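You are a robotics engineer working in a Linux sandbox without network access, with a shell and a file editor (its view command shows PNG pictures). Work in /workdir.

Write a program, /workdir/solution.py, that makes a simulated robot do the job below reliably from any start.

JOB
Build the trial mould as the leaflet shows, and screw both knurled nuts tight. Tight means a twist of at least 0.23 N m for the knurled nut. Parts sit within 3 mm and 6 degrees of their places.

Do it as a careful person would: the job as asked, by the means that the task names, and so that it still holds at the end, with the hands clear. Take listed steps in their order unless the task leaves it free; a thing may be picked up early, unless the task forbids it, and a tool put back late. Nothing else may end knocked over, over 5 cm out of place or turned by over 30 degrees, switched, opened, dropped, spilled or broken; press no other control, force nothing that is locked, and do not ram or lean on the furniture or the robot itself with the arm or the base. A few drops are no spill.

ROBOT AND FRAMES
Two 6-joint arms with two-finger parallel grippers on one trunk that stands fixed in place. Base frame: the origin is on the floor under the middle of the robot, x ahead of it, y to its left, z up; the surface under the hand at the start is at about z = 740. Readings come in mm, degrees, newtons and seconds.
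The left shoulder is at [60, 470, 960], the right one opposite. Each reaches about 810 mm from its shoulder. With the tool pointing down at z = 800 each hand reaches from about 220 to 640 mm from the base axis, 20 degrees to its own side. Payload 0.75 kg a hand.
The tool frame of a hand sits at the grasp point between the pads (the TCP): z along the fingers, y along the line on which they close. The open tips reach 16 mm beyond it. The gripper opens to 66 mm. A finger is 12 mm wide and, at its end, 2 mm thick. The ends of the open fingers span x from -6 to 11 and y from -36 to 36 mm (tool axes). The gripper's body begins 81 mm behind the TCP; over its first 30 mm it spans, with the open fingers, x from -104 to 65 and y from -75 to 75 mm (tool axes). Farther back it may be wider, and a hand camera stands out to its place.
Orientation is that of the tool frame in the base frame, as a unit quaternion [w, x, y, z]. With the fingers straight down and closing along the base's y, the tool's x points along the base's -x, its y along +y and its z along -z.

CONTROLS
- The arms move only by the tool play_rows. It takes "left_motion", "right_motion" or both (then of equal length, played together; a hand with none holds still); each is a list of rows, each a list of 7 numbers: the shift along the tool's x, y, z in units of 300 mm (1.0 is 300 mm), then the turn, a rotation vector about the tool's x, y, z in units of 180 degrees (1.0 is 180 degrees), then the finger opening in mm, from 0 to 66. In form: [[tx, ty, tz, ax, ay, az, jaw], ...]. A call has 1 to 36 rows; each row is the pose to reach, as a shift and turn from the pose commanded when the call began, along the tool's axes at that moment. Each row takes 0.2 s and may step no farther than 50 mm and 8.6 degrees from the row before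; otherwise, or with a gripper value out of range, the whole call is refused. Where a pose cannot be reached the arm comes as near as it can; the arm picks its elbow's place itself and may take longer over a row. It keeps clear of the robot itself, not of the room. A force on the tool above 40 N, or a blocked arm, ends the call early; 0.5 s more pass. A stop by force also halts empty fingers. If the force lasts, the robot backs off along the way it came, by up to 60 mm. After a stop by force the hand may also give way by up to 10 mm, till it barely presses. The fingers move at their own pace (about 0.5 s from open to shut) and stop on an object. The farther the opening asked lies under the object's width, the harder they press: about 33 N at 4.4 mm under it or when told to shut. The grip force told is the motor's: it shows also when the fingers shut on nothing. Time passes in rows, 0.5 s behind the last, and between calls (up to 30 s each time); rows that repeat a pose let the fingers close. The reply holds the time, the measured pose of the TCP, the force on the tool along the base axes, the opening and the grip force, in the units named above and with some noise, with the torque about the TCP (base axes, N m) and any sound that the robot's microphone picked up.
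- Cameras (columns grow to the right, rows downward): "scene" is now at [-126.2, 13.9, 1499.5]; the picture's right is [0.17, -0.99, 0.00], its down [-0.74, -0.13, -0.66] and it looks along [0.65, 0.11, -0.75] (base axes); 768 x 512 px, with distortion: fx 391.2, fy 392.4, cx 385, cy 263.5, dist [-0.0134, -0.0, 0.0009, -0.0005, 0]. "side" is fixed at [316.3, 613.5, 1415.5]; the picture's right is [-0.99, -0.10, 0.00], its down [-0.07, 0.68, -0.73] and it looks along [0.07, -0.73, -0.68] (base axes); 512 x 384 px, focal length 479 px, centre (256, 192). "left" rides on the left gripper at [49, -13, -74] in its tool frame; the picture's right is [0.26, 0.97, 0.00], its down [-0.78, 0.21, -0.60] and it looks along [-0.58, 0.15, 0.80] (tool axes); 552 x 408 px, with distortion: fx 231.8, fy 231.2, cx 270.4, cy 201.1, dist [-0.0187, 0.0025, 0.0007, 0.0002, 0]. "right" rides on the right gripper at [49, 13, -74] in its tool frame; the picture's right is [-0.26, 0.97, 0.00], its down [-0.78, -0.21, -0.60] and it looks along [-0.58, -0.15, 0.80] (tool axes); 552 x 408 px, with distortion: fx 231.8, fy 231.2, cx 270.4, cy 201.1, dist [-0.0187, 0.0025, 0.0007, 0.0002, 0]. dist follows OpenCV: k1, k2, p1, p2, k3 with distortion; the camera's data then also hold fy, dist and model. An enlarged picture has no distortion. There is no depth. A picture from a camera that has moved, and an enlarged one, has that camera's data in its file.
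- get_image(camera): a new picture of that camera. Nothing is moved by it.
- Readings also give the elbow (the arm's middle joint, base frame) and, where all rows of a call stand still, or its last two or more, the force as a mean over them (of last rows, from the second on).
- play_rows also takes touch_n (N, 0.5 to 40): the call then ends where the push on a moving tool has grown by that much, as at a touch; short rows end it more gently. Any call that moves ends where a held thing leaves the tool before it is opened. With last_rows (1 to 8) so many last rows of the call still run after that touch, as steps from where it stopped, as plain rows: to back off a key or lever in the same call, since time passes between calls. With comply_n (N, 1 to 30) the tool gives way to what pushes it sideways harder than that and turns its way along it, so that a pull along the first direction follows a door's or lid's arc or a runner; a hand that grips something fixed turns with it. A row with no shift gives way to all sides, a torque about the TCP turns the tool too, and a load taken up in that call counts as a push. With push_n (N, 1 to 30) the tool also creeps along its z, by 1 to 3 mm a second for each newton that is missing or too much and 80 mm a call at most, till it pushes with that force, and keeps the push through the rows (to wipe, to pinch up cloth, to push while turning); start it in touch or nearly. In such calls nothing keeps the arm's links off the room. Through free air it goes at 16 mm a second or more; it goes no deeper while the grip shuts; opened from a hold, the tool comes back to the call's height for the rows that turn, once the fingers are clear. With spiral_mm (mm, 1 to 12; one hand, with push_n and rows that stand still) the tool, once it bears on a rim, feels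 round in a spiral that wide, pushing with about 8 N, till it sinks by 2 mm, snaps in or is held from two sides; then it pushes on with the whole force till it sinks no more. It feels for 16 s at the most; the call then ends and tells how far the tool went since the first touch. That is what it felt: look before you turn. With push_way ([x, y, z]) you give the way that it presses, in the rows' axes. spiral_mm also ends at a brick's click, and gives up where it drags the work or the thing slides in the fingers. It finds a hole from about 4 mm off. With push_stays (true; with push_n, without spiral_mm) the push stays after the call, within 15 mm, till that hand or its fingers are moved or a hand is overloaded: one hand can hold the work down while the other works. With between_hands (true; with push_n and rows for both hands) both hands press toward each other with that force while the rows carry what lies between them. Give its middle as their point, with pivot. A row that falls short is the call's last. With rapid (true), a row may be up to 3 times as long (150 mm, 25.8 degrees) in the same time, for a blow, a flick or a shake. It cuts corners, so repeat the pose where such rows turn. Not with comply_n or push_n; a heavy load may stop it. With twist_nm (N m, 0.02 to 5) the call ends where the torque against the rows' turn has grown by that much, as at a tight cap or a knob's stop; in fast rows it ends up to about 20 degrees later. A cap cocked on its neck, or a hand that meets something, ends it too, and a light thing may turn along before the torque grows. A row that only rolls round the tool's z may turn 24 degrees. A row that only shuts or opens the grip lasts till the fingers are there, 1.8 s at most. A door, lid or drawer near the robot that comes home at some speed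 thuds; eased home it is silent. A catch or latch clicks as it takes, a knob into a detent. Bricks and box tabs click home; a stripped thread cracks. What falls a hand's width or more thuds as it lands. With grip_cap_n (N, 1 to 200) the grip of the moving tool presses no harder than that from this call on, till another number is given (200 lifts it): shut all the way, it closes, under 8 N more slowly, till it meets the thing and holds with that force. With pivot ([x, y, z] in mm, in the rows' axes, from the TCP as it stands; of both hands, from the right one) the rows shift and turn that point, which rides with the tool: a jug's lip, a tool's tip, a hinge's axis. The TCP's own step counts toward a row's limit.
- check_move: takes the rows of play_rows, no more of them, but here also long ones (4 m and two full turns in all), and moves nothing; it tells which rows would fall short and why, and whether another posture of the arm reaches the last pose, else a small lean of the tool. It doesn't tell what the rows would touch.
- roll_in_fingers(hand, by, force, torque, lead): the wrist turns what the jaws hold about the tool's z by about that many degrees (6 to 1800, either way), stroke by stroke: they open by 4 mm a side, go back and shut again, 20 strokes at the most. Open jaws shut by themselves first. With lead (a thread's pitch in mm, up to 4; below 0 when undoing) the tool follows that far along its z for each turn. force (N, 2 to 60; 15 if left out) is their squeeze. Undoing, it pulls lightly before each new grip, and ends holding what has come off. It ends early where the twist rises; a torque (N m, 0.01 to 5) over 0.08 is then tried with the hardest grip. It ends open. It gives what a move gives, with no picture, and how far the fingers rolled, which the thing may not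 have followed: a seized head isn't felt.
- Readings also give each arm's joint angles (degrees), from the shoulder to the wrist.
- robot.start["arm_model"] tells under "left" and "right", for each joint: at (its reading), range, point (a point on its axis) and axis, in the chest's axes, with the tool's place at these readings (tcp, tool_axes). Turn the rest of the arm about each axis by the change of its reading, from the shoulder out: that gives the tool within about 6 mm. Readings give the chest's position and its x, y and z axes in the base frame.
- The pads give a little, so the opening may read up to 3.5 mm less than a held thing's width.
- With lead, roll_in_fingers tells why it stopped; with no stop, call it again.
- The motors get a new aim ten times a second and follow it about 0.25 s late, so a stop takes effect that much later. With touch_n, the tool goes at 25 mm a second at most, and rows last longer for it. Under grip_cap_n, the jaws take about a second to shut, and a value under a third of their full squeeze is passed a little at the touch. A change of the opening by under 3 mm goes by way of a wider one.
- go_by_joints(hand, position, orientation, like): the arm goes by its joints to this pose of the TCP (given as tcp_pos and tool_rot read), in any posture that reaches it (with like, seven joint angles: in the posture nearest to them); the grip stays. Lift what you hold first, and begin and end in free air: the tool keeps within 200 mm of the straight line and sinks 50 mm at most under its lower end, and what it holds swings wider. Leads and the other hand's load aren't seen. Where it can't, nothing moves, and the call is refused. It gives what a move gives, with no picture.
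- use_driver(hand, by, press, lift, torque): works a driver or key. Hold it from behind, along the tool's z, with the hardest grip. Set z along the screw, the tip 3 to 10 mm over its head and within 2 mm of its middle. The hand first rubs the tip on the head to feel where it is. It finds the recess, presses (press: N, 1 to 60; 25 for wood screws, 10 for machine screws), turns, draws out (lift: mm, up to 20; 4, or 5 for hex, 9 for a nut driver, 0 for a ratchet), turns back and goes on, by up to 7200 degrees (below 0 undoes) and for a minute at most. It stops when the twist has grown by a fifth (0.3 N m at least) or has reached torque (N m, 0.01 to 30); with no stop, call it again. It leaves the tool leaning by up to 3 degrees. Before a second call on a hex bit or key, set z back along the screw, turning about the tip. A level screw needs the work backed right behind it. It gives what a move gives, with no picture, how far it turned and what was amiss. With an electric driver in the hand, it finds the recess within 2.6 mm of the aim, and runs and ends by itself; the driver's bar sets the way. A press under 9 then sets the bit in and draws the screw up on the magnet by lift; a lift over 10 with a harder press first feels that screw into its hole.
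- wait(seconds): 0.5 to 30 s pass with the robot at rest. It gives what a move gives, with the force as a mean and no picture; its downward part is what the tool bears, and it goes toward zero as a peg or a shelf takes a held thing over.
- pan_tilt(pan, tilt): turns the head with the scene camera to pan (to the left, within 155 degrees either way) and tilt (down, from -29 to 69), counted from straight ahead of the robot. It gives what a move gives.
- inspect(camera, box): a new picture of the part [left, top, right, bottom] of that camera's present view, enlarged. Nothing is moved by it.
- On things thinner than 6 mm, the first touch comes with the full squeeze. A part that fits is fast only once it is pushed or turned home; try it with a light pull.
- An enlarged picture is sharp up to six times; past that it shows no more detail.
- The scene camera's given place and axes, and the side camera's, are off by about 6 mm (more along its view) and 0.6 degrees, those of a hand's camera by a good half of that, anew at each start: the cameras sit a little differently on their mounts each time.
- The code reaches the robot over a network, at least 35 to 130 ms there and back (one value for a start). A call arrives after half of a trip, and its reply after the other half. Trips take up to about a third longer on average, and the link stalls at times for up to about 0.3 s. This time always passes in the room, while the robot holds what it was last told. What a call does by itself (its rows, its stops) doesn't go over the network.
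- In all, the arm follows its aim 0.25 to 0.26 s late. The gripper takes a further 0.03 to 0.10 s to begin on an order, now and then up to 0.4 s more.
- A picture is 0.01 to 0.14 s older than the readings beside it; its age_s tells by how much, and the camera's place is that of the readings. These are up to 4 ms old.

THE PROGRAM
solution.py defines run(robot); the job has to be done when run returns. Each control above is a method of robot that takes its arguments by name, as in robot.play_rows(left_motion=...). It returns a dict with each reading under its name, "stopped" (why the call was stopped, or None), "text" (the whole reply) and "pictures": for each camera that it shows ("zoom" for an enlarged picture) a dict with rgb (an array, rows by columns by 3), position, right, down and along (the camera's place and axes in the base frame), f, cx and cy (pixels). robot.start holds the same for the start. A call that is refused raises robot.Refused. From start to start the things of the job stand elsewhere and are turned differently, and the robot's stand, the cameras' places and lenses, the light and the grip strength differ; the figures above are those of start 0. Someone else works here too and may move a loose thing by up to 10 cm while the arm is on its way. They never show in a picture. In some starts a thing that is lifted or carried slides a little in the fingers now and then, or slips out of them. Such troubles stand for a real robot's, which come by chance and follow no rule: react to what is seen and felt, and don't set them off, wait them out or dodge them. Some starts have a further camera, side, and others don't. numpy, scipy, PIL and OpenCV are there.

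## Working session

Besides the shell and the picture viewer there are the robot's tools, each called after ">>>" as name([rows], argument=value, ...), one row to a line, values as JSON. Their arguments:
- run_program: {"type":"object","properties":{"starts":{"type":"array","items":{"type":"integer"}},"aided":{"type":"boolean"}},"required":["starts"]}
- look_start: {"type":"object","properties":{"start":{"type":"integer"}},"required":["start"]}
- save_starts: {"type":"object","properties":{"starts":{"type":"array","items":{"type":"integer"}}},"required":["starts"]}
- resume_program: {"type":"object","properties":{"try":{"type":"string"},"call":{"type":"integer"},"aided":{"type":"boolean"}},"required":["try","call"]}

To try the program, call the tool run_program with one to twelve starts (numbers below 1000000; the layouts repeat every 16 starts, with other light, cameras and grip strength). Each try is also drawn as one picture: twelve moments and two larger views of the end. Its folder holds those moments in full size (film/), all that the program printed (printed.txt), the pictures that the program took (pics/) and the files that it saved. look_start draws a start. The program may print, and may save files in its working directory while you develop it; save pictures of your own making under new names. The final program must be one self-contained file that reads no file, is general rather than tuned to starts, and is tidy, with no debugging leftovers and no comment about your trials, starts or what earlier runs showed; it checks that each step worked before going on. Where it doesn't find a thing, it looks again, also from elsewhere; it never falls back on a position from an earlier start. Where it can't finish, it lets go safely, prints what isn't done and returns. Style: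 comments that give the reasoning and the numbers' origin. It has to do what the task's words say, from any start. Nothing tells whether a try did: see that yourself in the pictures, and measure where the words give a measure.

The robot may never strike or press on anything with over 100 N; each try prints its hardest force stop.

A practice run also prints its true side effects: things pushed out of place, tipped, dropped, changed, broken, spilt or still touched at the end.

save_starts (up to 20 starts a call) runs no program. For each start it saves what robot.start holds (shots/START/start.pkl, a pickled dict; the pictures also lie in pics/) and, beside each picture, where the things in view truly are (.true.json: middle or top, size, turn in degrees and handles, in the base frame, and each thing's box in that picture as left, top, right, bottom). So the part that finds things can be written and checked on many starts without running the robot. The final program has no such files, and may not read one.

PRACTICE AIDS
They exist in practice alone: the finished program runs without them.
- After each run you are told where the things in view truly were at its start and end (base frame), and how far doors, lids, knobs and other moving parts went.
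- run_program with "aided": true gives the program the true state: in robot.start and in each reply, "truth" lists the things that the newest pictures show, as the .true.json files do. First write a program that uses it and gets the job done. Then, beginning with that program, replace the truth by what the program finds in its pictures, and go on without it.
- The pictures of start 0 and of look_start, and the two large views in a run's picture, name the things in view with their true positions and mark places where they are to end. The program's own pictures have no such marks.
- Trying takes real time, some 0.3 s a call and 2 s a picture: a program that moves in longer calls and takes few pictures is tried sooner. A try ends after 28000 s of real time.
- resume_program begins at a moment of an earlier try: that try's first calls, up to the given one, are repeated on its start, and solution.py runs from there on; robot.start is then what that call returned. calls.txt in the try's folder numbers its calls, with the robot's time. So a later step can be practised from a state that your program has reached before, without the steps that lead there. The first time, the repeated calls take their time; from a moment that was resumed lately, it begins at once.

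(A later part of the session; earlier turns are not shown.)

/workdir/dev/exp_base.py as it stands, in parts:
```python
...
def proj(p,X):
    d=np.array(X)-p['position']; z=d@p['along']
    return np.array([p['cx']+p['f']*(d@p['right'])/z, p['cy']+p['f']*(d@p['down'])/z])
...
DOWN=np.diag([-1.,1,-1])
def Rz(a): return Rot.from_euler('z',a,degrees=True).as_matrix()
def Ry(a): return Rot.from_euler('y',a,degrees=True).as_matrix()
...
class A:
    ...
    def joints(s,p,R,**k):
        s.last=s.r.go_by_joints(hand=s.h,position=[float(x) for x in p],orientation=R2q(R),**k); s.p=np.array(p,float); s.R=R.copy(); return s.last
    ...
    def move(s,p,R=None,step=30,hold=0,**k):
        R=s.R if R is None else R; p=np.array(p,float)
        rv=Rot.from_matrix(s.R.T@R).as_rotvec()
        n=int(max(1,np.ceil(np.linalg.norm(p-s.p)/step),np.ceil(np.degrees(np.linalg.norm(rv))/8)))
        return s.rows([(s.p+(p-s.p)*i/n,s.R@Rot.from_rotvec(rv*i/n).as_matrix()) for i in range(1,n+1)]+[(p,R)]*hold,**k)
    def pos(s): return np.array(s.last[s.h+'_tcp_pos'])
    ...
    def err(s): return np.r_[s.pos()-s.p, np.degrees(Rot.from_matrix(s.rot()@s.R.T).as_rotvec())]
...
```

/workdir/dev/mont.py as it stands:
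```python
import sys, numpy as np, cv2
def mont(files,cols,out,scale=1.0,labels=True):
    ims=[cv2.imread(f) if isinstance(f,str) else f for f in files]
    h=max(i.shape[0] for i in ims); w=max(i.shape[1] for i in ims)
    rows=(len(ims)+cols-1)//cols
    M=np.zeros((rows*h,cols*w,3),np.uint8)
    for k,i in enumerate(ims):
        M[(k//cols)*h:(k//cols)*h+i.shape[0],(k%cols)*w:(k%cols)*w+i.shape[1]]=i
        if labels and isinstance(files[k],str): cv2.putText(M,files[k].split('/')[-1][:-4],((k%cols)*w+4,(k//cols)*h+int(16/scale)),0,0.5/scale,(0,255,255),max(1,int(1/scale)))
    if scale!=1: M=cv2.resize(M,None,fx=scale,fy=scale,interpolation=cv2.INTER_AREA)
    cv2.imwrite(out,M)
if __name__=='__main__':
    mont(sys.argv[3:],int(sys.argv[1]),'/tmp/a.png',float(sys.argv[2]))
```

```bash
cd /workdir; cat runs/004_start0/printed.txt | cut -c1-150 | grep -v '^right_\|^chest'; python3 - <<'E'
import cv2,numpy as np,sys,glob
sys.path.insert(0,'/workdir/dev')
from mont import mont
ims=[cv2.imread(f'/workdir/runs/004_start0/grip{i}.png') for i in range(3)]+[cv2.imread(sorted(glob.glob('/workdir/runs/004_start0/pics/*left.png'))[-1])]
ims=[(255*(i/255.)**0.55).astype(np.uint8) for i in ims]
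mont(ims,2,'/tmp/a.png')
E
```

```text
[47.5, 62.0, 0.0, 19.5, 35.8, 124.2, 61.7] [-4.4   7.2  -6.1   0.81 -3.42  0.16]
[47.5, 63.1, 0.0, 19.0, 36.1, 124.5, -27.9] [ -4.9    7.4  -13.5    1.58  -2.62   0.22]
[47.5, 62.3, 0.0, 18.6, 36.0, 124.9, -117.5] [-4.8   7.9  -4.8   1.26 -3.16  0.35]
t 10.133615255355835
time: 19.9
left_tcp_pos: [443.8, 29.4, 920.5]
left_tool_rot: [0.025, 0.004, 1.0, 0.009]
left_ft_force: [-8.0, 8.9, -1.6]
left_wrist_torque: [-0.1, -0.02, -0.09]
left_gripper_width: 66.1
left_gripper_force: 0.0
left_joint angles: [49.9, 57.4, 0.0, 23.2, -2.9, 98.4, 48.9]
left_elbow: [243.1, 250.7, 1071.7]
left joints allow a turn about the tool's z of: [220.0, -120.0]
head pan, tilt: [0.0, 45.1]
dict_keys(['stopped', 'text', 'taken', 'truth', 'pictures'])
dict_keys(['stopped', 'text', '2.54 times; it has an f, cx and cy of its own', 'truth', 'pictures']) (411, 552, 3) 2.54 times; it has an f, cx and cy 
dict_keys(['stopped', 'text', '4.06 times; it has an f, cx and cy of its own', 'truth', 'pictures']) (411, 552, 3) 4.06 times; it has an f, cx and cy 
t 14.277806997299194
0 [451.  20. 920.] [445.1  27.9 920. ] [-5.9   7.9   0.    1.15 -2.86 -0.34] [-6.4, 7.3, -0.3] 20.8 []
0 [452.  20. 920.] [445.9  27.9 920.9] [-6.1   7.9   0.9   1.15 -2.86 -0.23] [-6.2, 6.1, -0.4] 21.6 []
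0 [453.  20. 920.] [446.9  27.8 920.9] [-6.1   7.8   0.9   1.03 -2.86 -0.23] [-4.8, 5.5, 0.5] 22.4 []
0 [454.  20. 920.] [447.5  27.7 920.6] [-6.5   7.7   0.6   1.03 -2.86 -0.11] [-3.4, 3.5, 0.8] 23.2 []
0 [455.  20. 920.] [448.   27.5 920.5] [-7.    7.5   0.5   0.92 -2.98 -0.11] [0.8, -0.5, 1.4] 24.0 []
0 [456.  20. 920.] [448.8  28.4 920.2] [-7.2   8.4   0.2   1.03 -2.86 -0.11] [-3.4, 3.1, -0.2] 24.7 []
0 [455.  20. 920.] [448.8  28.6 920.8] [-6.2   8.6   0.8   1.03 -2.86 -0.11] [-2.0, 1.9, 1.4] 25.5 []
0 [454.  20. 920.] [448.8  28.7 920.7] [-5.2   8.7   0.7   1.03 -2.86 -0.11] [-2.9, 1.9, 1.3] 26.2 []
0 [453.  20. 920.] [448.9  28.7 920.7] [-4.1   8.7   0.7   1.03 -2.86 -0.11] [-1.1, 1.9, 0.9] 27.0 []
0 [452.  20. 920.] [448.6  29.  920.7] [-3.4   9.    0.7   1.03 -2.75 -0.11] [-1.5, 1.7, 1.7] 27.8 []
0 [451.  20. 920.] [447.8  29.9 906.9] [ -3.2    9.9  -13.1    2.06  -2.06  -0.11] [4.2, -5.4, -2.6] 28.6 []
0 [450.  20. 920.] [447.1  31.  908.2] [ -2.9   11.   -11.8    1.83  -2.18  -0.11] [3.1, -3.9, -0.8] 29.4 []
0 [449.  20. 920.] [447.   30.9 906.7] [ -2.    10.9  -13.3    1.83  -2.18  -0.  ] [8.4, -9.1, -0.5] 30.1 []
0 [448.  20. 920.] [445.8  31.1 906.8] [ -2.2   11.1  -13.2    1.83  -2.18  -0.  ] [9.4, -9.9, 0.0] 30.9 []
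0 [447.  20. 920.] [445.7  31.1 906.8] [ -1.3   11.1  -13.2    1.83  -2.18  -0.  ] [9.4, -10.3, -0.1] 31.6 []
0 [446.  20. 920.] [444.9  31.1 907.1] [ -1.1   11.1  -12.9    1.83  -2.18  -0.  ] [9.4, -11.1, 0.4] 32.4 []
0 [445.  20. 920.] [444.   31.3 907.4] [ -1.    11.3  -12.6    1.83  -2.18  -0.  ] [10.1, -11.1, -0.4] 33.1 []
0 [444.  20. 920.] [442.8  31.4 906.8] [ -1.2   11.4  -13.2    1.95  -2.18  -0.  ] [10.0, -12.8, 0.1] 33.9 []
0 [445.  20. 920.] [442.3  31.8 906.9] [ -2.7   11.8  -13.1    2.06  -2.06  -0.  ] [1.4, -0.5, -2.7] 34.6 []
0 [446.  20. 920.] [443.   31.2 911.3] [-3.   11.2  -8.7   1.83 -2.29 -0.  ] [-3.7, 3.8, -2.4] 35.4 []
0 [447.  20. 920.] [443.2  30.8 914.4] [-3.8  10.8  -5.6   1.49 -2.63 -0.  ] [-5.7, 7.0, -2.5] 36.2 []
0 [448.  20. 920.] [444.   29.9 920.6] [-4.    9.9   0.6   1.15 -2.86  0.11] [-7.3, 8.4, -1.6] 36.9 []
0 [449.  20. 920.] [444.2  29.6 921.1] [-4.8   9.6   1.1   1.15 -2.86  0.11] [-7.7, 9.0, -1.7] 37.7 []
0 [450.  20. 920.] [445.3  28.6 921.4] [-4.7   8.6   1.4   1.15 -2.86 -0.  ] [-6.2, 7.0, -0.7] 38.4 []
1 [450.  21. 920.] [445.3  28.7 914.1] [-4.7   7.7  -5.9   1.37 -2.64 -0.  ] [5.3, -6.1, 1.3] 39.2 []
1 [450.  22. 920.] [444.3  29.9 906.9] [ -5.7    7.9  -13.1    1.95  -2.18  -0.11] [9.1, -11.1, 0.4] 39.9 []
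1 [450.  23. 920.] [444.3  29.9 907.3] [ -5.7    6.9  -12.7    1.95  -2.18  -0.11] [9.0, -11.0, -0.2] 40.7 []
1 [450.  24. 920.] [443.9  31.1 907.3] [ -6.1    7.1  -12.7    1.95  -2.18  -0.11] [9.5, -11.7, -0.1] 41.5 []
1 [450.  25. 920.] [444.6  32.2 906.9] [ -5.4    7.2  -13.1    1.95  -2.18  -0.11] [9.7, -11.0, 0.2] 42.4 []
1 [450.  26. 920.] [444.   33.8 906.3] [ -6.     7.8  -13.7    1.95  -2.18  -0.23] [4.6, -6.9, -1.8] 43.4 []
1 [450.  25. 920.] [444.2  34.4 909.2] [ -5.8    9.4  -10.8    1.95  -2.18  -0.11] [-3.3, 2.3, -3.4] 44.1 []
1 [450.  24. 920.] [444.8  33.5 914.2] [-5.2   9.5  -5.8   1.6  -2.52 -0.11] [-5.2, 6.0, -2.2] 44.9 []
1 [450.  23. 920.] [445.9  32.5 920.9] [-4.1   9.5   0.9   1.15 -2.86 -0.  ] [-9.2, 9.1, -2.2] 45.6 []
1 [450.  22. 920.] [446.5  31.7 920.9] [-3.5   9.7   0.9   1.15 -2.86 -0.  ] [-7.3, 9.1, -1.0] 46.4 []
1 [450.  21. 920.] [446.6  31.2 920.2] [-3.4  10.2   0.2   1.15 -2.86 -0.  ] [-7.2, 9.4, -2.3] 47.1 []
1 [450.  20. 920.] [447.6  30.3 921. ] [-2.4  10.3   1.    1.15 -2.86  0.11] [-6.2, 7.0, -1.6] 47.9 []
1 [450.  19. 920.] [447.7  30.2 921. ] [-2.3  11.2   1.    1.15 -2.86  0.11] [-7.2, 8.2, -0.7] 48.7 []
1 [450.  18. 920.] [448.2  29.4 920.8] [-1.8  11.4   0.8   1.15 -2.86  0.11] [-4.0, 6.2, 0.0] 49.4 []
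1 [450.  17. 920.] [448.3  29.2 920.8] [-1.7  12.2   0.8   1.15 -2.86  0.11] [-3.2, 4.6, 0.7] 50.2 []
1 [450.  16. 920.] [448.4  28.1 920.3] [-1.6  12.1   0.3   1.03 -2.86  0.11] [-2.1, 4.3, 1.2] 50.9 []
1 [450.  15. 920.] [447.7  27.9 920. ] [-2.3  12.9   0.    1.15 -2.86  0.11] [-3.0, 3.5, 1.4] 51.7 []
1 [450.  14. 920.] [447.6  27.5 920.5] [-2.4  13.5   0.5   1.03 -2.86  0.11] [-2.3, 3.1, 0.8] 52.5 []
1 [450.  15. 920.] [447.5  27.7 920.4] [-2.5  12.7   0.4   1.03 -2.86  0.11] [-2.1, 1.4, 1.4] 53.3 []
1 [450.  16. 920.] [446.6  28.4 907.2] [ -3.4   12.4  -12.8    1.72  -2.29  -0.11] [6.5, -6.5, -1.2] 54.6 []
1 [450.  17. 920.] [446.5  28.4 907. ] [ -3.5   11.4  -13.     1.72  -2.29  -0.23] [7.2, -8.4, -0.6] 55.3 []
1 [450.  18. 920.] [445.5  29.4 907.5] [ -4.5   11.4  -12.5    1.72  -2.29  -0.23] [9.4, -10.1, 1.0] 56.1 []
1 [450.  19. 920.] [444.8  30.4 906.8] [ -5.2   11.4  -13.2    1.72  -2.18  -0.23] [9.3, -11.2, -0.7] 56.8 []
1 [450.  20. 920.] [444.6  30.7 907. ] [ -5.4   10.7  -13.     1.72  -2.18  -0.23] [9.6, -12.1, 0.1] 57.7 []
2 [450.  20. 921.] [444.2  30.9 907.4] [ -5.8   10.9  -13.6    1.72  -2.18  -0.23] [6.7, -8.0, -0.3] 58.4 []
2 [450.  20. 922.] [443.6  31.6 908.2] [ -6.4   11.6  -13.8    1.83  -2.06  -0.23] [2.5, -1.9, -1.7] 59.2 []
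2 [450.  20. 923.] [443.9  31.6 909.3] [ -6.1   11.6  -13.7    1.83  -2.18  -0.23] [6.2, -9.1, -0.8] 59.9 []
2 [450.  20. 924.] [444.1  31.6 916.8] [-5.9  11.6  -7.2   1.49 -2.41 -0.11] [-3.3, 5.0, -2.6] 60.7 []
2 [450.  20. 925.] [444.2  31.6 917.1] [-5.8  11.6  -7.9   1.49 -2.41 -0.11] [2.1, -2.3, -0.3] 61.5 []
2 [450.  20. 926.] [444.6  30.8 925.1] [-5.4  10.8  -0.9   1.03 -2.75 -0.11] [-7.0, 9.0, -2.1] 62.2 []
2 [450.  20. 925.] [445.4  29.9 925.3] [-4.6   9.9   0.3   0.69 -2.98 -0.11] [3.0, -2.6, 1.5] 63.0 []
2 [450.  20. 924.] [445.4  29.9 925.2] [-4.6   9.9   1.2   0.69 -2.98 -0.11] [2.6, -2.7, 2.0] 63.7 []
2 [450.  20. 923.] [445.6  29.7 925.1] [-4.4   9.7   2.1   0.69 -3.09 -0.11] [2.3, -3.2, 1.1] 64.5 []
2 [450.  20. 922.] [445.1  30.4 918. ] [-4.9  10.4  -4.    1.15 -2.64 -0.23] [5.7, -7.0, 1.8] 65.2 []
2 [450.  20. 921.] [444.9  30.7 913. ] [-5.1  10.7  -8.    1.26 -2.52 -0.23] [8.0, -9.4, 1.0] 66.0 []
2 [450.  20. 920.] [445.1  30.6 912.7] [-4.9  10.6  -7.3   1.26 -2.64 -0.23] [7.0, -8.3, 0.3] 66.7 []
2 [450.  20. 919.] [444.5  31.2 907.7] [ -5.5   11.2  -11.3    1.6   -2.29  -0.23] [3.6, -4.6, -2.6] 67.7 []
2 [450.  20. 918.] [444.3  31.2 905.9] [ -5.7   11.2  -12.1    1.72  -2.18  -0.23] [10.0, -11.3, 0.0] 68.4 []
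2 [450.  20. 917.] [444.2  31.4 904.6] [ -5.8   11.4  -12.4    1.6   -2.29  -0.23] [9.2, -11.7, 0.4] 69.2 []
2 [450.  20. 916.] [444.5  31.1 904.6] [ -5.5   11.1  -11.4    1.49  -2.41  -0.23] [9.6, -9.5, 0.2] 69.9 []
2 [450.  20. 915.] [444.5  31.1 904.7] [ -5.5   11.1  -10.3    1.49  -2.41  -0.23] [7.9, -9.7, 0.8] 70.7 []
2 [450.  20. 914.] [445.   30.7 904.7] [-5.   10.7  -9.3   1.37 -2.52 -0.23] [8.1, -10.5, 1.0] 71.4 []
2 [450.  20. 915.] [444.4  31.6 901.9] [ -5.6   11.6  -13.1    1.72  -2.18  -0.23] [10.1, -12.5, -0.1] 72.2 []
2 [450.  20. 916.] [444.4  31.7 902.1] [ -5.6   11.7  -13.9    1.72  -2.18  -0.23] [4.9, -7.1, -1.2] 73.0 []
2 [450.  20. 917.] [443.4  32.5 902.4] [ -6.6   12.5  -14.6    1.95  -1.95  -0.23] [0.9, -1.0, -2.5] 73.7 []
2 [450.  20. 918.] [443.5  32.5 902.7] [ -6.5   12.5  -15.3    1.83  -1.95  -0.23] [0.8, -1.4, -2.9] 74.5 []
2 [450.  20. 919.] [443.6  32.3 906.7] [ -6.4   12.3  -12.3    1.83  -2.06  -0.23] [-2.0, 1.5, -3.1] 75.2 []
2 [450.  20. 920.] [443.5  32.5 906.9] [ -6.5   12.5  -13.1    1.83  -2.06  -0.23] [-0.3, 0.1, -2.7] 76.0 []
t 45.374576568603516
[443.8, 32.5, 907.6] [0.8, -0.3, -2.3]
[443.9, 32.4, 908.1] [0.1, 0.1, -2.3]
[443.8, 32.3, 908.4] [1.1, -0.9, -1.9]
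[443.7, 32.5, 908.9] [-1.8, 2.0, -3.2]
```

View /tmp/a.png

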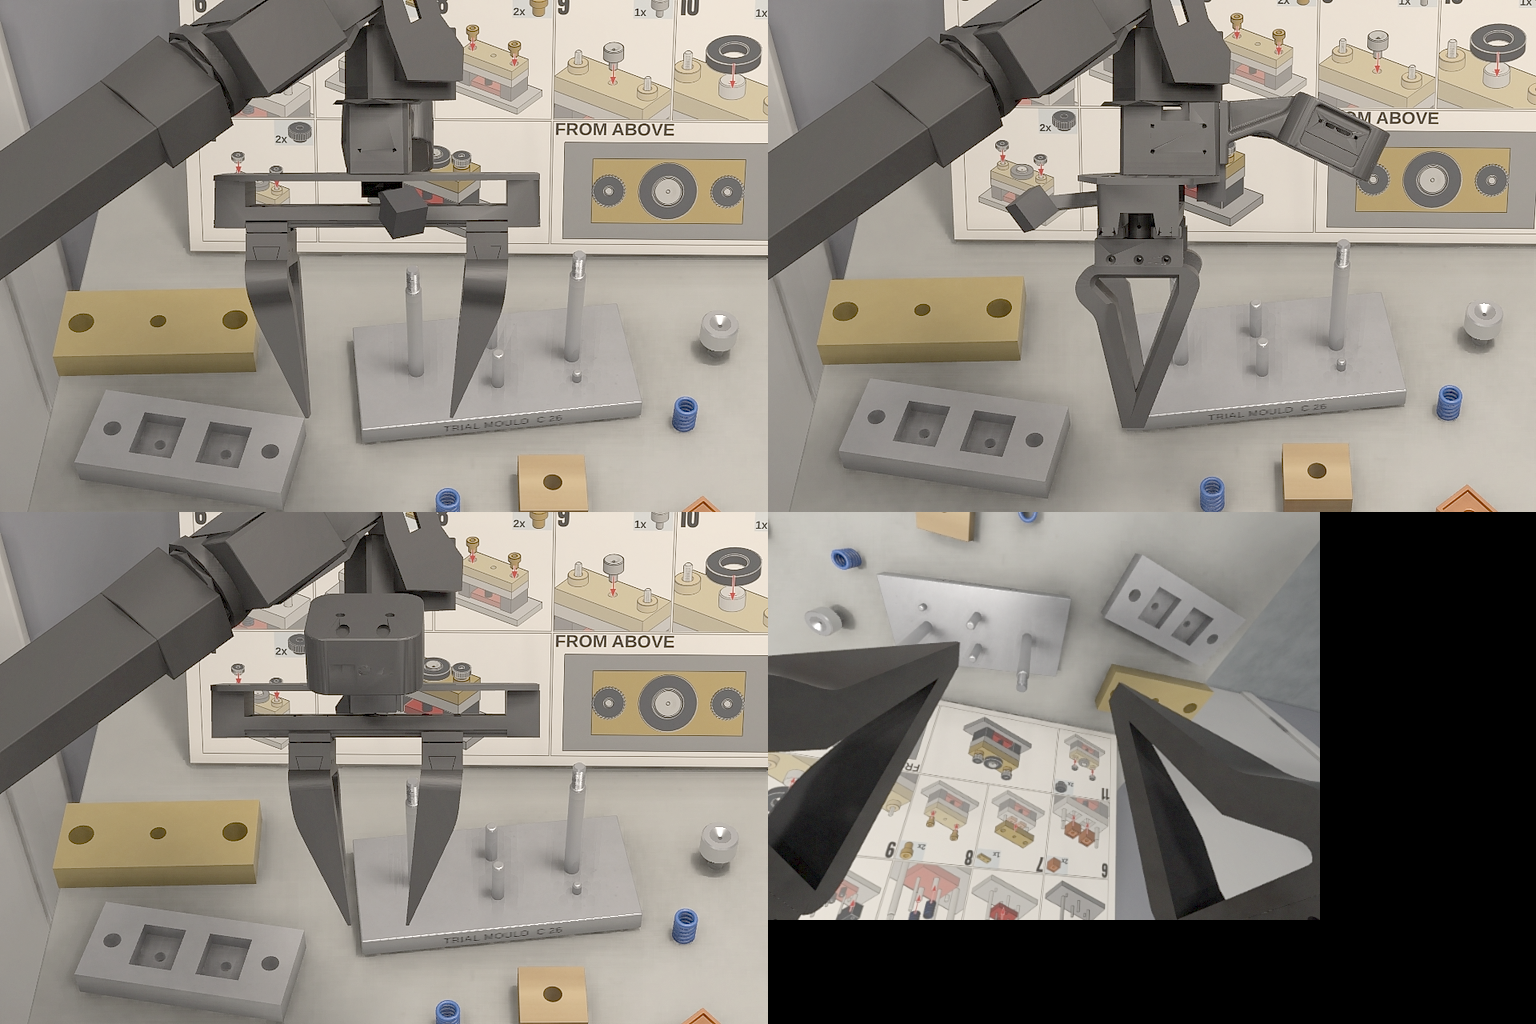

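```bash
cd /workdir; cat dev/exp_base.py > solution.py; cat >> solution.py <<'E'
def tiltR(sh,p,t,yaw=0):
    az=np.degrees(np.arctan2(p[1]-sh[1],p[0]-sh[0]))
    return Rz(az)@Ry(-t)@Rz(yaw)@DOWN
def run(robot):
    L=A(robot,'left'); R=A(robot,'right')
    L.joints([300,480,1050],DOWN)
    R.joints([350,-150,950],DOWN)
    R.move([380,-120,880],Rz(45)@DOWN)
    out=[]
    for ax in range(3):
        for d in [1]*4+[-1]*8+[1]*4:
            v=np.zeros(3); v[ax]=d
            r=R.move(R.p+v)
            print(ax,R.p,R.pos(),R.err(),r['right_ft_force'],r['right_joint angles'])
    P=np.array([498,-72,815.]); sh=[60,-470]
    O=tiltR(sh,P,40)
    R.jaw=50
    R.move(P-O[:,2]*60+[0,0,40],O)
    R.move(P-O[:,2]*60,O); R.move(P,O); print(R.err())
    R.move(R.p-R.err()[:3]); print(R.err())
    robot.get_image(camera='right')
    R.jaw=0; r=R.move(R.p,hold=4); print(r['right_gripper_width'],r['right_gripper_force'],r['right_ft_force'])
    def base(r):
        return [(t['centre'],t['yaw'],t['tilt']) for t in r['truth'] if 'base' in t['name']]
    for i in range(8):
        r=R.move(R.p+[0,-10,0],hold=2); print(R.pos(),R.err(),r['right_ft_force'],r['stopped'],base(robot.get_image(camera='side')))
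    for i in range(4):
        r=R.move(R.p+[0,0,10],hold=2); print(R.pos(),R.err(),r['right_ft_force'],r['stopped'],base(robot.get_image(camera='side')))
    r=R.move(R.p+[0,0,-40],hold=2)
    R.jaw=50; r=R.move(R.p,hold=4)
    R.move(R.p-O[:,2]*60)
E
```

```text
(no output)
```

>>> run_program(starts=[0], aided=true)

```text
start 0: the program ran to its end; ended at 66 s after 84 calls; force stops 0; side effects: none; picture: runs/005_start0/film.png
truly, at the start (base frame, mm): mould base plate middle [492.0, -22.0, 796.0], turned -83.0 degrees; ejector plate middle [336.0, -62.0, 770.0], turned -94.0 degrees; core plate middle [432.0, 164.0, 749.0], turned -100.0 degrees; cavity plate middle [526.0, 196.0, 750.0], turned 91.0 degrees; riser block middle [296.0, 122.0, 756.0], turned -120.0 degrees; return spring middle [455.0, -141.0, 750.0], turned -136.0 degrees; copper insert middle [291.0, -178.0, 750.0], turned -56.0 degrees; guide bush middle [511.0, -315.0, 753.0], turned -64.0 degrees; riser block middle [285.0, 49.0, 756.0], turned 113.0 degrees; return spring middle [388.0, 7.0, 750.0], turned -142.0 degrees; copper insert middle [368.0, -142.0, 750.0], turned -51.0 degrees; guide bush middle [445.0, -219.0, 753.0], turned 61.0 degrees; sprue bush middle [513.0, -168.0, 755.0], turned -57.0 degrees; locating ring middle [348.0, -275.0, 745.0], turned -61.0 degrees; knurled nut middle [269.0, -41.0, 748.0], turned 1.0 degrees; knurled nut middle [498.0, -255.0, 748.0], turned 140.0 degrees
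truly, at the end (base frame, mm): mould base plate middle [488.0, -102.0, 796.0], turned -79.0 degrees; ejector plate middle [336.0, -62.0, 770.0], turned -94.0 degrees; core plate middle [432.0, 164.0, 749.0], turned -100.0 degrees; cavity plate middle [526.0, 196.0, 750.0], turned 91.0 degrees; riser block middle [296.0, 122.0, 756.0], turned -120.0 degrees; return spring middle [458.0, -203.0, 750.0], turned -137.0 degrees; copper insert middle [291.0, -178.0, 750.0], turned -56.0 degrees; guide bush middle [511.0, -315.0, 753.0], turned -64.0 degrees; riser block middle [285.0, 49.0, 756.0], turned 113.0 degrees; return spring middle [388.0, 7.0, 750.0], turned -142.0 degrees; copper insert middle [368.0, -142.0, 750.0], turned -51.0 degrees; guide bush middle [445.0, -219.0, 753.0], turned 61.0 degrees; sprue bush middle [525.0, -202.0, 750.0], turned -36.0 degrees; locating ring middle [348.0, -275.0, 745.0], turned -61.0 degrees; knurled nut middle [269.0, -41.0, 748.0], turned 1.0 degrees; knurled nut middle [498.0, -255.0, 748.0], turned 140.0 degrees
 0.0, 83.9, -0.1, 67.6, 2.6]
2 [ 380. -120.  877.] [ 378.2 -122.   870.1] [-1.8  -2.   -6.9  -0.88  0.63  0.03] [-1.2, -0.2, 0.8] [47.6, 29.8, 0.0, 83.9, -0.1, 67.4, 2.6]
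2 [ 380. -120.  876.] [ 378.6 -121.6  870. ] [-1.4  -1.6  -6.   -0.79  0.42  0.03] [-0.7, -0.3, 0.6] [47.6, 29.8, 0.0, 83.9, -0.1, 67.2, 2.6]
2 [ 380. -120.  877.] [ 378.5 -121.6  869.9] [-1.5  -1.6  -7.1  -0.79  0.42  0.03] [0.0, -0.4, 1.0] [47.6, 29.8, 0.0, 84.0, -0.1, 67.2, 2.6]
2 [ 380. -120.  878.] [ 378.3 -121.9  869.8] [-1.7  -1.9  -8.2  -0.84  0.52  0.03] [-1.5, -0.5, 0.2] [47.6, 29.8, 0.0, 84.0, -0.1, 67.3, 2.6]
2 [ 380. -120.  879.] [ 377.8 -122.4  869.8] [-2.2  -2.4  -9.2  -1.03  0.69  0.03] [-2.4, -2.0, 0.8] [47.6, 29.8, 0.0, 84.0, -0.1, 67.5, 2.6]
2 [ 380. -120.  880.] [ 377.6 -122.8  869.9] [ -2.4   -2.8  -10.1   -1.12   0.9    0.03] [-1.7, -2.8, -0.2] [47.6, 29.8, 0.0, 84.0, -0.1, 67.7, 2.6]
[ -7.1   -2.7  -12.    -1.23   1.45   0.31]
[ -9.    -1.7  -18.3   -1.31   1.65   0.34]
9.7 32.4 [-4.1, -2.1, -0.2]
[496.8 -71.9 808.8] [ -8.3    7.4  -18.2   -0.77   0.92   0.66] [9.7, 12.8, -1.0] None [([492.0, -22.0, 796.0], -83.0, 0)]
[491.5 -77.4 809. ] [-13.6   11.9  -18.    -0.62   1.29   1.29] [8.3, 13.1, 0.3] None [([489.0, -27.0, 796.0], -86.0, 0)]
[487.9 -83.1 809.1] [-17.2   16.2  -17.9   -0.83   1.08   2.11] [8.2, 13.8, -0.6] None [([487.0, -32.0, 796.0], -88.0, 0)]
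[484.5 -89.8 809.1] [-20.6   19.5  -17.9   -0.86   1.14   2.5 ] [6.3, 14.7, -0.3] None [([485.0, -38.0, 796.0], -89.0, 0)]
[482.3 -96.5 809.2] [-22.8   22.8  -17.8   -0.87   1.32   3.05] [4.8, 13.8, -1.5] None [([483.0, -45.0, 796.0], -90.0, 0)]
[ 480.1 -105.2  809.1] [-25.    24.1  -17.9   -1.01   1.34   3.4 ] [4.1, 14.0, -0.2] None [([482.0, -53.0, 796.0], -91.0, 0)]
[ 478.7 -113.   809.2] [-26.4   26.3  -17.8   -1.12   1.61   3.82] [2.8, 13.9, -0.9] None [([480.0, -60.0, 796.0], -91.0, 0)]
[ 478.2 -123.   809. ] [-26.9   26.3  -18.    -1.27   1.78   4.05] [2.0, 13.4, -1.9] None [([479.0, -69.0, 796.0], -90.0, 0)]
[ 479.  -129.6  809.5] [-26.1   19.7  -27.5   -1.86   2.64   3.7 ] [3.9, 10.6, -5.6] None [([479.0, -77.0, 796.0], -89.0, 0)]
[ 482.9 -142.   810. ] [-22.2    7.3  -37.    -2.76   3.63   2.59] [6.0, 8.7, -10.2] None [([481.0, -90.0, 796.0], -86.0, 0)]
[ 483.6 -148.7  810.7] [-21.5    0.6  -46.3   -3.54   4.58   1.94] [7.0, 8.9, -22.2] None [([481.0, -97.0, 796.0], -85.0, 0)]
[ 482.3 -151.4  811. ] [-22.8   -2.1  -56.    -4.1    5.14   1.84] [8.8, 9.5, -23.8] None [([479.0, -100.0, 796.0], -85.0, 0)]
```

```bash
cd /workdir; head -40 runs/005_start0/printed.txt | cut -c1-170
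```

```text
0 [ 381. -120.  880.] [ 375.8 -122.7  871.4] [-5.2  -2.7  -8.6  -1.01  0.95 -0.08] [-5.2, -4.8, 0.1] [47.7, 29.5, 0.0, 84.2, -0.1, 67.7, 2.8]
0 [ 382. -120.  880.] [ 375.9 -122.7  871.4] [-6.1  -2.7  -8.6  -1.01  0.95 -0.08] [-4.5, -5.6, -0.7] [47.7, 29.6, 0.0, 84.1, -0.1, 67.7, 2.8]
0 [ 383. -120.  880.] [ 376.7 -122.2  871.2] [-6.3  -2.2  -8.8  -0.97  0.84  0.03] [-4.3, -4.5, 0.2] [47.7, 29.7, 0.0, 84.0, -0.1, 67.7, 2.7]
0 [ 384. -120.  880.] [ 378.  -122.2  871.8] [-6.   -2.2  -8.2  -0.97  0.84  0.03] [-5.7, -4.4, -0.8] [47.6, 29.8, 0.0, 83.6, -0.1, 68.0, 2.6]
0 [ 383. -120.  880.] [ 378.1 -122.2  871.7] [-4.9  -2.2  -8.3  -0.97  0.84  0.03] [-2.3, -3.4, 1.2] [47.6, 29.8, 0.0, 83.6, -0.1, 68.0, 2.6]
0 [ 382. -120.  880.] [ 378.4 -122.   871.7] [-3.6  -2.   -8.3  -0.97  0.84  0.03] [-0.4, -0.2, 0.2] [47.6, 29.8, 0.0, 83.6, -0.1, 67.9, 2.6]
0 [ 381. -120.  880.] [ 378.4 -122.   871.6] [-2.6  -2.   -8.4  -0.97  0.84  0.03] [-1.5, -1.0, 0.3] [47.6, 29.8, 0.0, 83.6, -0.1, 67.9, 2.6]
0 [ 380. -120.  880.] [ 378.5 -121.8  871.2] [-1.5  -1.8  -8.8  -0.92  0.73  0.03] [2.4, 2.1, 1.1] [47.6, 29.8, 0.0, 83.6, -0.1, 67.7, 2.6]
0 [ 379. -120.  880.] [ 378.4 -121.9  871.1] [-0.6  -1.9  -8.9  -0.92  0.73  0.03] [1.9, 2.3, 0.8] [47.6, 29.8, 0.0, 83.7, -0.1, 67.7, 2.6]
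0 [ 378. -120.  880.] [ 377.9 -122.6  870. ] [ -0.1   -2.6  -10.    -0.97   0.84   0.03] [3.3, 2.7, 0.6] [47.6, 29.8, 0.0, 84.0, -0.1, 67.5, 2.6]
0 [ 377. -120.  880.] [ 377.6 -122.9  869.6] [  0.6   -2.9  -10.4   -1.12   0.9    0.03] [3.9, 2.4, 0.3] [47.6, 29.8, 0.0, 84.0, -0.1, 67.5, 2.6]
0 [ 376. -120.  880.] [ 376.  -124.3  867.3] [  0.    -4.3  -12.7   -1.27   0.96  -0.08] [5.2, 4.2, -0.6] [47.6, 29.8, 0.0, 84.5, -0.1, 67.3, 2.7]
0 [ 377. -120.  880.] [ 375.9 -124.3  867.2] [ -1.1   -4.3  -12.8   -1.27   0.96  -0.08] [2.4, 2.9, -1.4] [47.6, 29.8, 0.0, 84.5, -0.1, 67.3, 2.7]
0 [ 378. -120.  880.] [ 375.7 -124.5  867.3] [ -2.3   -4.5  -12.7   -1.31   1.07  -0.08] [1.4, 0.6, -0.8] [47.6, 29.8, 0.0, 84.5, -0.1, 67.4, 2.7]
0 [ 379. -120.  880.] [ 375.5 -124.7  867.4] [ -3.5   -4.7  -12.6   -1.46   1.13  -0.08] [-1.7, -0.5, -1.6] [47.6, 29.8, 0.0, 84.5, -0.1, 67.5, 2.7]
0 [ 380. -120.  880.] [ 375.5 -124.7  867.5] [ -4.5   -4.7  -12.5   -1.5    1.24  -0.08] [-1.7, -2.3, -1.4] [47.6, 29.8, 0.0, 84.5, -0.1, 67.6, 2.7]
1 [ 380. -119.  880.] [ 376.2 -124.2  868.2] [ -3.8   -5.2  -11.8   -1.31   1.07  -0.08] [-3.9, -4.3, -1.5] [47.6, 29.8, 0.0, 84.3, -0.1, 67.6, 2.7]
1 [ 380. -118.  880.] [ 376.5 -123.8  868.7] [ -3.5   -5.8  -11.3   -1.27   0.96  -0.08] [-4.3, -4.0, -0.6] [47.6, 29.8, 0.0, 84.2, -0.1, 67.6, 2.7]
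1 [ 380. -117.  880.] [ 377.2 -122.6  870.6] [-2.8  -5.6  -9.4  -1.22  0.86 -0.08] [-3.8, -4.8, -0.1] [47.6, 29.8, 0.0, 83.8, -0.1, 67.8, 2.7]
1 [ 380. -116.  880.] [ 377.9 -122.1  871.2] [-2.1  -6.1  -8.8  -1.07  0.8  -0.08] [-4.6, -5.7, -0.7] [47.6, 29.8, 0.0, 83.7, -0.1, 67.9, 2.7]
1 [ 380. -117.  880.] [ 377.9 -122.1  871.2] [-2.1  -5.1  -8.8  -1.12  0.9  -0.08] [-3.2, -3.3, 0.1] [47.6, 29.8, 0.0, 83.6, -0.1, 67.9, 2.7]
1 [ 380. -118.  880.] [ 377.9 -122.   871.3] [-2.1  -4.   -8.7  -1.12  0.9  -0.08] [-3.9, -4.3, -0.1] [47.7, 29.8, 0.0, 83.6, -0.1, 68.0, 2.7]
1 [ 380. -119.  880.] [ 378.  -121.9  871.3] [-2.   -2.9  -8.7  -1.07  0.8  -0.08] [-2.0, -1.3, 0.6] [47.7, 29.9, 0.0, 83.6, -0.1, 67.9, 2.7]
1 [ 380. -120.  880.] [ 378.2 -121.5  871.5] [-1.8  -1.5  -8.5  -1.03  0.69 -0.08] [1.3, 2.0, 1.0] [47.7, 29.9, 0.0, 83.6, -0.1, 67.7, 2.7]
1 [ 380. -121.  880.] [ 377.4 -122.1  869.7] [ -2.6   -1.1  -10.3   -1.07   0.8   -0.08] [2.1, 3.7, 0.4] [47.7, 29.9, 0.0, 84.0, -0.1, 67.5, 2.7]
1 [ 380. -122.  880.] [ 377.  -122.6  869.2] [ -3.    -0.6  -10.8   -1.12   0.9   -0.08] [2.6, 3.9, 0.5] [47.6, 29.9, 0.0, 84.1, -0.1, 67.5, 2.7]
1 [ 380. -123.  880.] [ 377.1 -122.8  869.2] [ -2.9    0.2  -10.8   -1.12   0.9   -0.08] [2.3, 3.2, 0.2] [47.6, 29.9, 0.0, 84.1, -0.1, 67.5, 2.7]
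1 [ 380. -124.  880.] [ 376.4 -123.5  868.3] [ -3.6    0.5  -11.7   -1.22   0.86   0.03] [2.3, 3.7, 0.2] [47.6, 29.8, 0.0, 84.2, -0.1, 67.5, 2.6]
1 [ 380. -123.  880.] [ 375.9 -124.2  867.6] [ -4.1   -1.2  -12.4   -1.31   1.07   0.03] [4.0, 5.4, -0.5] [47.6, 29.8, 0.0, 84.4, -0.1, 67.4, 2.6]
1 [ 380. -122.  880.] [ 375.9 -124.3  867.6] [ -4.1   -2.3  -12.4   -1.31   1.07   0.03] [-0.1, -0.8, -1.4] [47.6, 29.8, 0.0, 84.4, -0.1, 67.4, 2.6]
1 [ 380. -121.  880.] [ 375.9 -124.3  867.7] [ -4.1   -3.3  -12.3   -1.31   1.07   0.03] [0.8, -0.1, -0.6] [47.6, 29.8, 0.0, 84.4, -0.1, 67.4, 2.6]
1 [ 380. -120.  880.] [ 375.9 -124.3  867.7] [ -4.1   -4.3  -12.3   -1.31   1.07   0.03] [-2.0, -2.0, -0.4] [47.6, 29.8, 0.0, 84.4, -0.1, 67.5, 2.6]
2 [ 380. -120.  881.] [ 375.6 -124.7  867.9] [ -4.4   -4.7  -13.1   -1.35   1.17   0.03] [-1.9, -1.1, -0.5] [47.6, 29.8, 0.0, 84.4, -0.1, 67.6, 2.6]
2 [ 380. -120.  882.] [ 375.8 -124.4  868.3] [ -4.2   -4.4  -13.7   -1.5    1.24   0.03] [-3.8, -3.4, -1.1] [47.6, 29.8, 0.0, 84.3, -0.1, 67.8, 2.6]
2 [ 380. -120.  883.] [ 375.9 -124.5  869.4] [ -4.1   -4.5  -13.6   -1.5    1.24   0.03] [-3.6, -2.9, -1.1] [47.6, 29.8, 0.0, 84.1, -0.1, 68.0, 2.6]
2 [ 380. -120.  884.] [ 375.9 -124.5  869.9] [ -4.1   -4.5  -14.1   -1.5    1.24   0.03] [-0.4, -1.1, -2.6] [47.6, 29.8, 0.0, 84.0, -0.1, 68.2, 2.6]
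2 [ 380. -120.  883.] [ 376.  -124.5  870. ] [ -4.    -4.5  -13.    -1.5    1.24   0.03] [-3.1, -1.7, -1.1] [47.6, 29.8, 0.0, 84.0, -0.1, 68.2, 2.6]
2 [ 380. -120.  882.] [ 376.4 -124.   870.1] [ -3.6   -4.   -11.9   -1.46   1.13   0.03] [-0.3, -0.1, -0.5] [47.6, 29.8, 0.0, 84.0, -0.1, 68.1, 2.6]
2 [ 380. -120.  881.] [ 376.8 -123.9  870.2] [ -3.2   -3.9  -10.8   -1.31   1.07   0.03] [-2.0, -2.0, -0.4] [47.6, 29.8, 0.0, 84.0, -0.1, 68.0, 2.6]
2 [ 380. -120.  880.] [ 377.3 -123.4  870.2] [-2.7  -3.4  -9.8  -1.27  0.96  0.03] [-0.8, -1.4, 0.5] [47.6, 29.8, 0.0, 83.9, -0.1, 67.8, 2.6]
```

View /workdir/runs/005_start0/film.png

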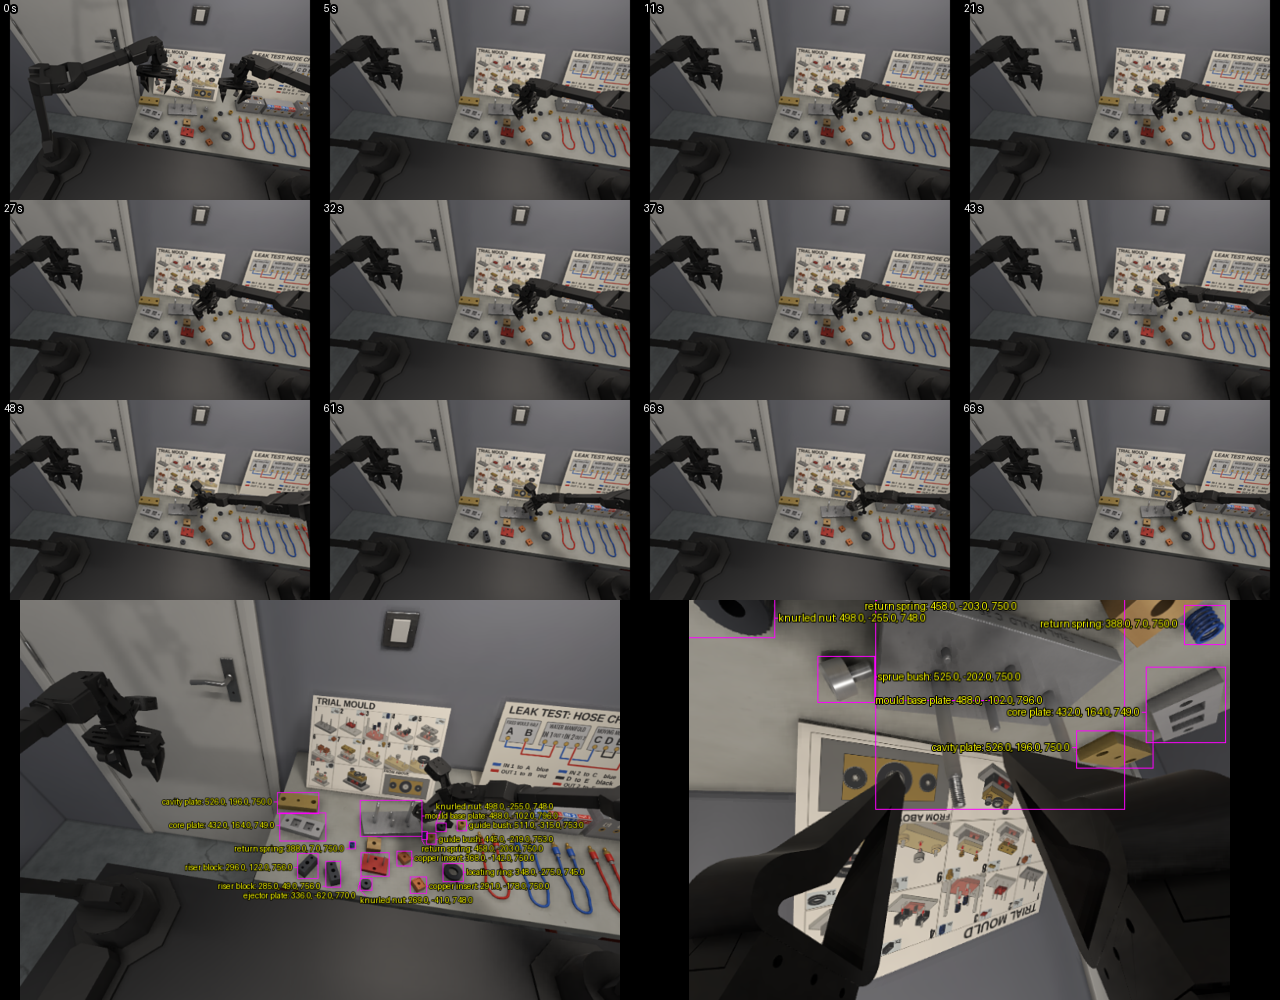

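```bash
mkdir -p /workdir/src; cd /workdir
cat > src/10_geom.py <<'E'


# --------------------------------------------------------------------------
# Frames
# --------------------------------------------------------------------------

def rot(vec):
    """Rotation matrix of a rotation vector (radians)."""
    return cv2.Rodrigues(np.asarray(vec, float).reshape(3))[0]


def rotvec(R):
    return Rotation.from_matrix(R).as_rotvec()


def turn(axis, degrees):
    """Rotation about the x (0), y (1) or z (2) axis."""
    return rot(np.eye(3)[axis] * np.radians(degrees))


def frame(R=None, p=(0, 0, 0)):
    T = np.eye(4)
    if R is not None:
        T[:3, :3] = R
    T[:3, 3] = p
    return T


def upright(x, y, z, yaw=0.0):
    return frame(turn(2, yaw), (x, y, z))


def inv(T):
    return frame(T[:3, :3].T, -T[:3, :3].T @ T[:3, 3])


def apply(T, P):
    return np.asarray(P, float) @ T[:3, :3].T + T[:3, 3]


def shifted(T, d):
    return frame(T[:3, :3], T[:3, 3] + d)


def nudged(T, step, about):
    """T after a small shift step[:3] and a turn step[3:] about a point."""
    R = rot(step[3:])
    return frame(R @ T[:3, :3], R @ (T[:3, 3] - about) + about + step[:3])


def gap(A, B):
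    """The shift (mm) and turn (radians) that lead from pose A to pose B."""
    return np.r_[B[:3, 3] - A[:3, 3], rotvec(B[:3, :3] @ A[:3, :3].T)]


def yaw_of(T):
    return np.degrees(np.arctan2(T[1, 0], T[0, 0]))


def lean_of(T):
    return np.degrees(np.arccos(np.clip(T[2, 2], -1, 1)))


def wrap(angle, period=360.0):
    return (angle + period / 2) % period - period / 2


def unit(v):
    v = np.asarray(v, float)
    return v / (np.linalg.norm(v, axis=-1, keepdims=True) + 1e-12)


def norm(v):
    return np.linalg.norm(v, axis=-1)
E
cat > src/00_head.py <<'E'
"""Builds the trial mould of the leaflet and screws its two nuts tight."""

import itertools

import cv2
import numpy as np
from scipy import ndimage
from scipy.spatial.transform import Rotation
E
cat > src/20_shape.py <<'E'


# --------------------------------------------------------------------------
# Shapes: solids that hide things, and the edges that a camera sees of them
# --------------------------------------------------------------------------

class Shape:
    """Boxes (x0, x1, y0, y1, z0, z1) and upright cylinders (x, y, r, z0, z1),
    with further edges: circles (x, y, r, z) and rectangles (x0, x1, y0, y1, z).
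    """

    SPACING = 1.0                       # mm between the samples of an edge

    def __init__(self, boxes=(), cylinders=(), circles=(), rectangles=()):
        self.boxes = np.array(boxes, float).reshape(-1, 6)
        self.cylinders = np.array(cylinders, float).reshape(-1, 5)
        edges = []
        for x0, x1, y0, y1, z0, z1 in self.boxes:
            edges += self._rectangle(x0, x1, y0, y1, z0)
            edges += self._rectangle(x0, x1, y0, y1, z1)
            edges += [self._line((x, y, z0), (x, y, z1))
                      for x in (x0, x1) for y in (y0, y1)]
        for x, y, r, z0, z1 in self.cylinders:
            edges += [self._circle(x, y, r, z0), self._circle(x, y, r, z1)]
        edges += [self._circle(*c) for c in circles]
        for r in rectangles:
            edges += self._rectangle(*r)
        self.points = np.vstack([p for p, _ in edges])
        self.tangents = np.vstack([t for _, t in edges])
        self.low, self.high = self.points.min(0), self.points.max(0)
        self.middle = (self.low + self.high) / 2
        self.radius = norm(self.points - self.middle).max()

    def _line(self, a, b):
        a, b = np.array(a, float), np.array(b, float)
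        n = max(2, int(norm(b - a) / self.SPACING))
        s = (np.arange(n) + 0.5) / n
        return a + s[:, None] * (b - a), np.tile(unit(b - a), (n, 1))

    def _rectangle(self, x0, x1, y0, y1, z):
        c = [(x0, y0, z), (x1, y0, z), (x1, y1, z), (x0, y1, z)]
        return [self._line(c[i], c[(i + 1) % 4]) for i in range(4)]

    def _circle(self, x, y, r, z):
        n = max(24, int(2 * np.pi * r / self.SPACING))
        a = np.arange(n) * 2 * np.pi / n
        return (np.c_[x + r * np.cos(a), y + r * np.sin(a), np.full(n, z)],
                np.c_[-np.sin(a), np.cos(a), np.zeros(n)])

    def edges(self, eye):
        """Edge samples and their tangents, with the cylinders' outlines as
        they are seen from eye."""
        edges = [(self.points, self.tangents)]
        for x, y, r, z0, z1 in self.cylinders:
            d = np.hypot(eye[0] - x, eye[1] - y)
            if d > 1.05 * r:
                towards = np.arctan2(eye[1] - y, eye[0] - x)
                for a in towards + np.array([1, -1]) * np.arccos(r / d):
                    p = (x + r * np.cos(a), y + r * np.sin(a))
                    edges.append(self._line(p + (z0,), p + (z1,)))
        return np.vstack([p for p, _ in edges]), np.vstack([t for _, t in edges])

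    def hides(self, P, eye, grow):
        """Which of the points P lie behind a solid grown by so many mm."""
        D = eye - P
        D = np.where(np.abs(D) < 1e-9, 1e-9, D)
        hidden = np.zeros(len(P), bool)
        for box in self.boxes:
            a, b = (box[0::2] - grow - P) / D, (box[1::2] + grow - P) / D
            enter, leave = np.minimum(a, b).max(1), np.maximum(a, b).min(1)
            hidden |= np.maximum(enter, 0) < np.minimum(leave, 1)
        for x, y, r, z0, z1 in self.cylinders:
            Q = P[:, :2] - (x, y)
            dd = (D[:, :2] ** 2).sum(1)
            mid = -(Q * D[:, :2]).sum(1) / dd
            half = mid ** 2 - ((Q ** 2).sum(1) - (r + grow) ** 2) / dd
            half = np.sqrt(np.maximum(half, 0))
            a, b = (z0 - grow - P[:, 2]) / D[:, 2], (z1 + grow - P[:, 2]) / D[:, 2]
            enter = np.maximum(mid - half, np.minimum(a, b))
            leave = np.minimum(mid + half, np.maximum(a, b))
            hidden |= np.maximum(enter, 0) < np.minimum(leave, 1)
        return hidden
E
cat > dev/common.py <<'E'
import sys, os, json, glob, pickle, time
import numpy as np, cv2
np.set_printoptions(precision=2,suppress=True,linewidth=200)
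sys.path.insert(0,'/workdir/dev')
from mont import mont
def load_src(upto='99'):
    g={}
    for f in sorted(glob.glob('/workdir/src/*.py')):
        if os.path.basename(f)[:2]<=upto: exec(compile(open(f).read(),f,'exec'),g)
    return g
def load_pic(path):
    d=json.load(open(path[:-4]+'.json'))
    d={k:(np.array(v) if isinstance(v,list) else v) for k,v in d.items()}
    d['rgb']=cv2.imread(path)[:,:,::-1].copy(); return d
E
cat dev/exp_base.py > solution.py; cat >> solution.py <<'E'
def run(robot):
    L=A(robot,'left'); R=A(robot,'right')
    L.joints([300,480,1050],DOWN); R.joints([300,-480,1050],DOWN)
    robot.pan_tilt(pan=0,tilt=50)
    r=robot.get_image(camera='scene'); p=r['pictures']['scene']
    def zoom(X,w,name,cam,p):
        u,v=proj(p,X); H,W=p['rgb'].shape[:2]; h=w*H/W
        r=robot.inspect(camera=cam,box=[int(u-w/2),int(v-h/2),int(u+w/2),int(v+h/2)])
        out.append((name,cam,r['pictures']['zoom'],r['truth']))
    out=[]
    T=r['truth']
    # close views with the hand cameras: from 45 degrees and from low
    todo=[('right',n) for n in [(455,-141),(291,-178),(445,-219),(513,-168),(348,-275),(498,-255),(336,-62),(492,-22)]]+[('left',n) for n in [(432,164),(526,196),(296,122)]]
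    for h,(x,y) in todo:
        a=L if h=='left' else R
        t=min(T,key=lambda t:np.hypot(t['centre'][0]-x,t['centre'][1]-y))
        sh=np.array([60,470 if h=='left' else -470]); az=np.degrees(np.arctan2(y-sh[1],x-sh[0]))
        big=max(t['size'])>60
        for tilt in (10,30):
            O=Rz(az)@Ry(-tilt)@DOWN
            look=O@np.array([-0.35,0.09 if h=='left' else -0.09,0.93]); cam=O@np.array([49,-13 if h=='left' else 13,-74])
            P=np.array(t['centre'])-look*(250 if big else 215)-cam
            P[2]=max(P[2],850)
            if abs(a.p[1])>400: a.move([300,np.sign(a.p[1])*300,950],O)
            a.move(P,O,hold=2)
            q=robot.get_image(camera=h)['pictures'][h]; out.append((t['name'],h+'full',q,T))
            zoom(t['centre'],280 if 'base' in t['name'] else 200 if big else 110,t['name'],h,q)
        if t['name'].startswith('mould'): a.move([300,-300,950]); a.move([300,-450,950])
    pickle.dump(out,open('out.pkl','wb'))
E
```

```text
(no output)
```

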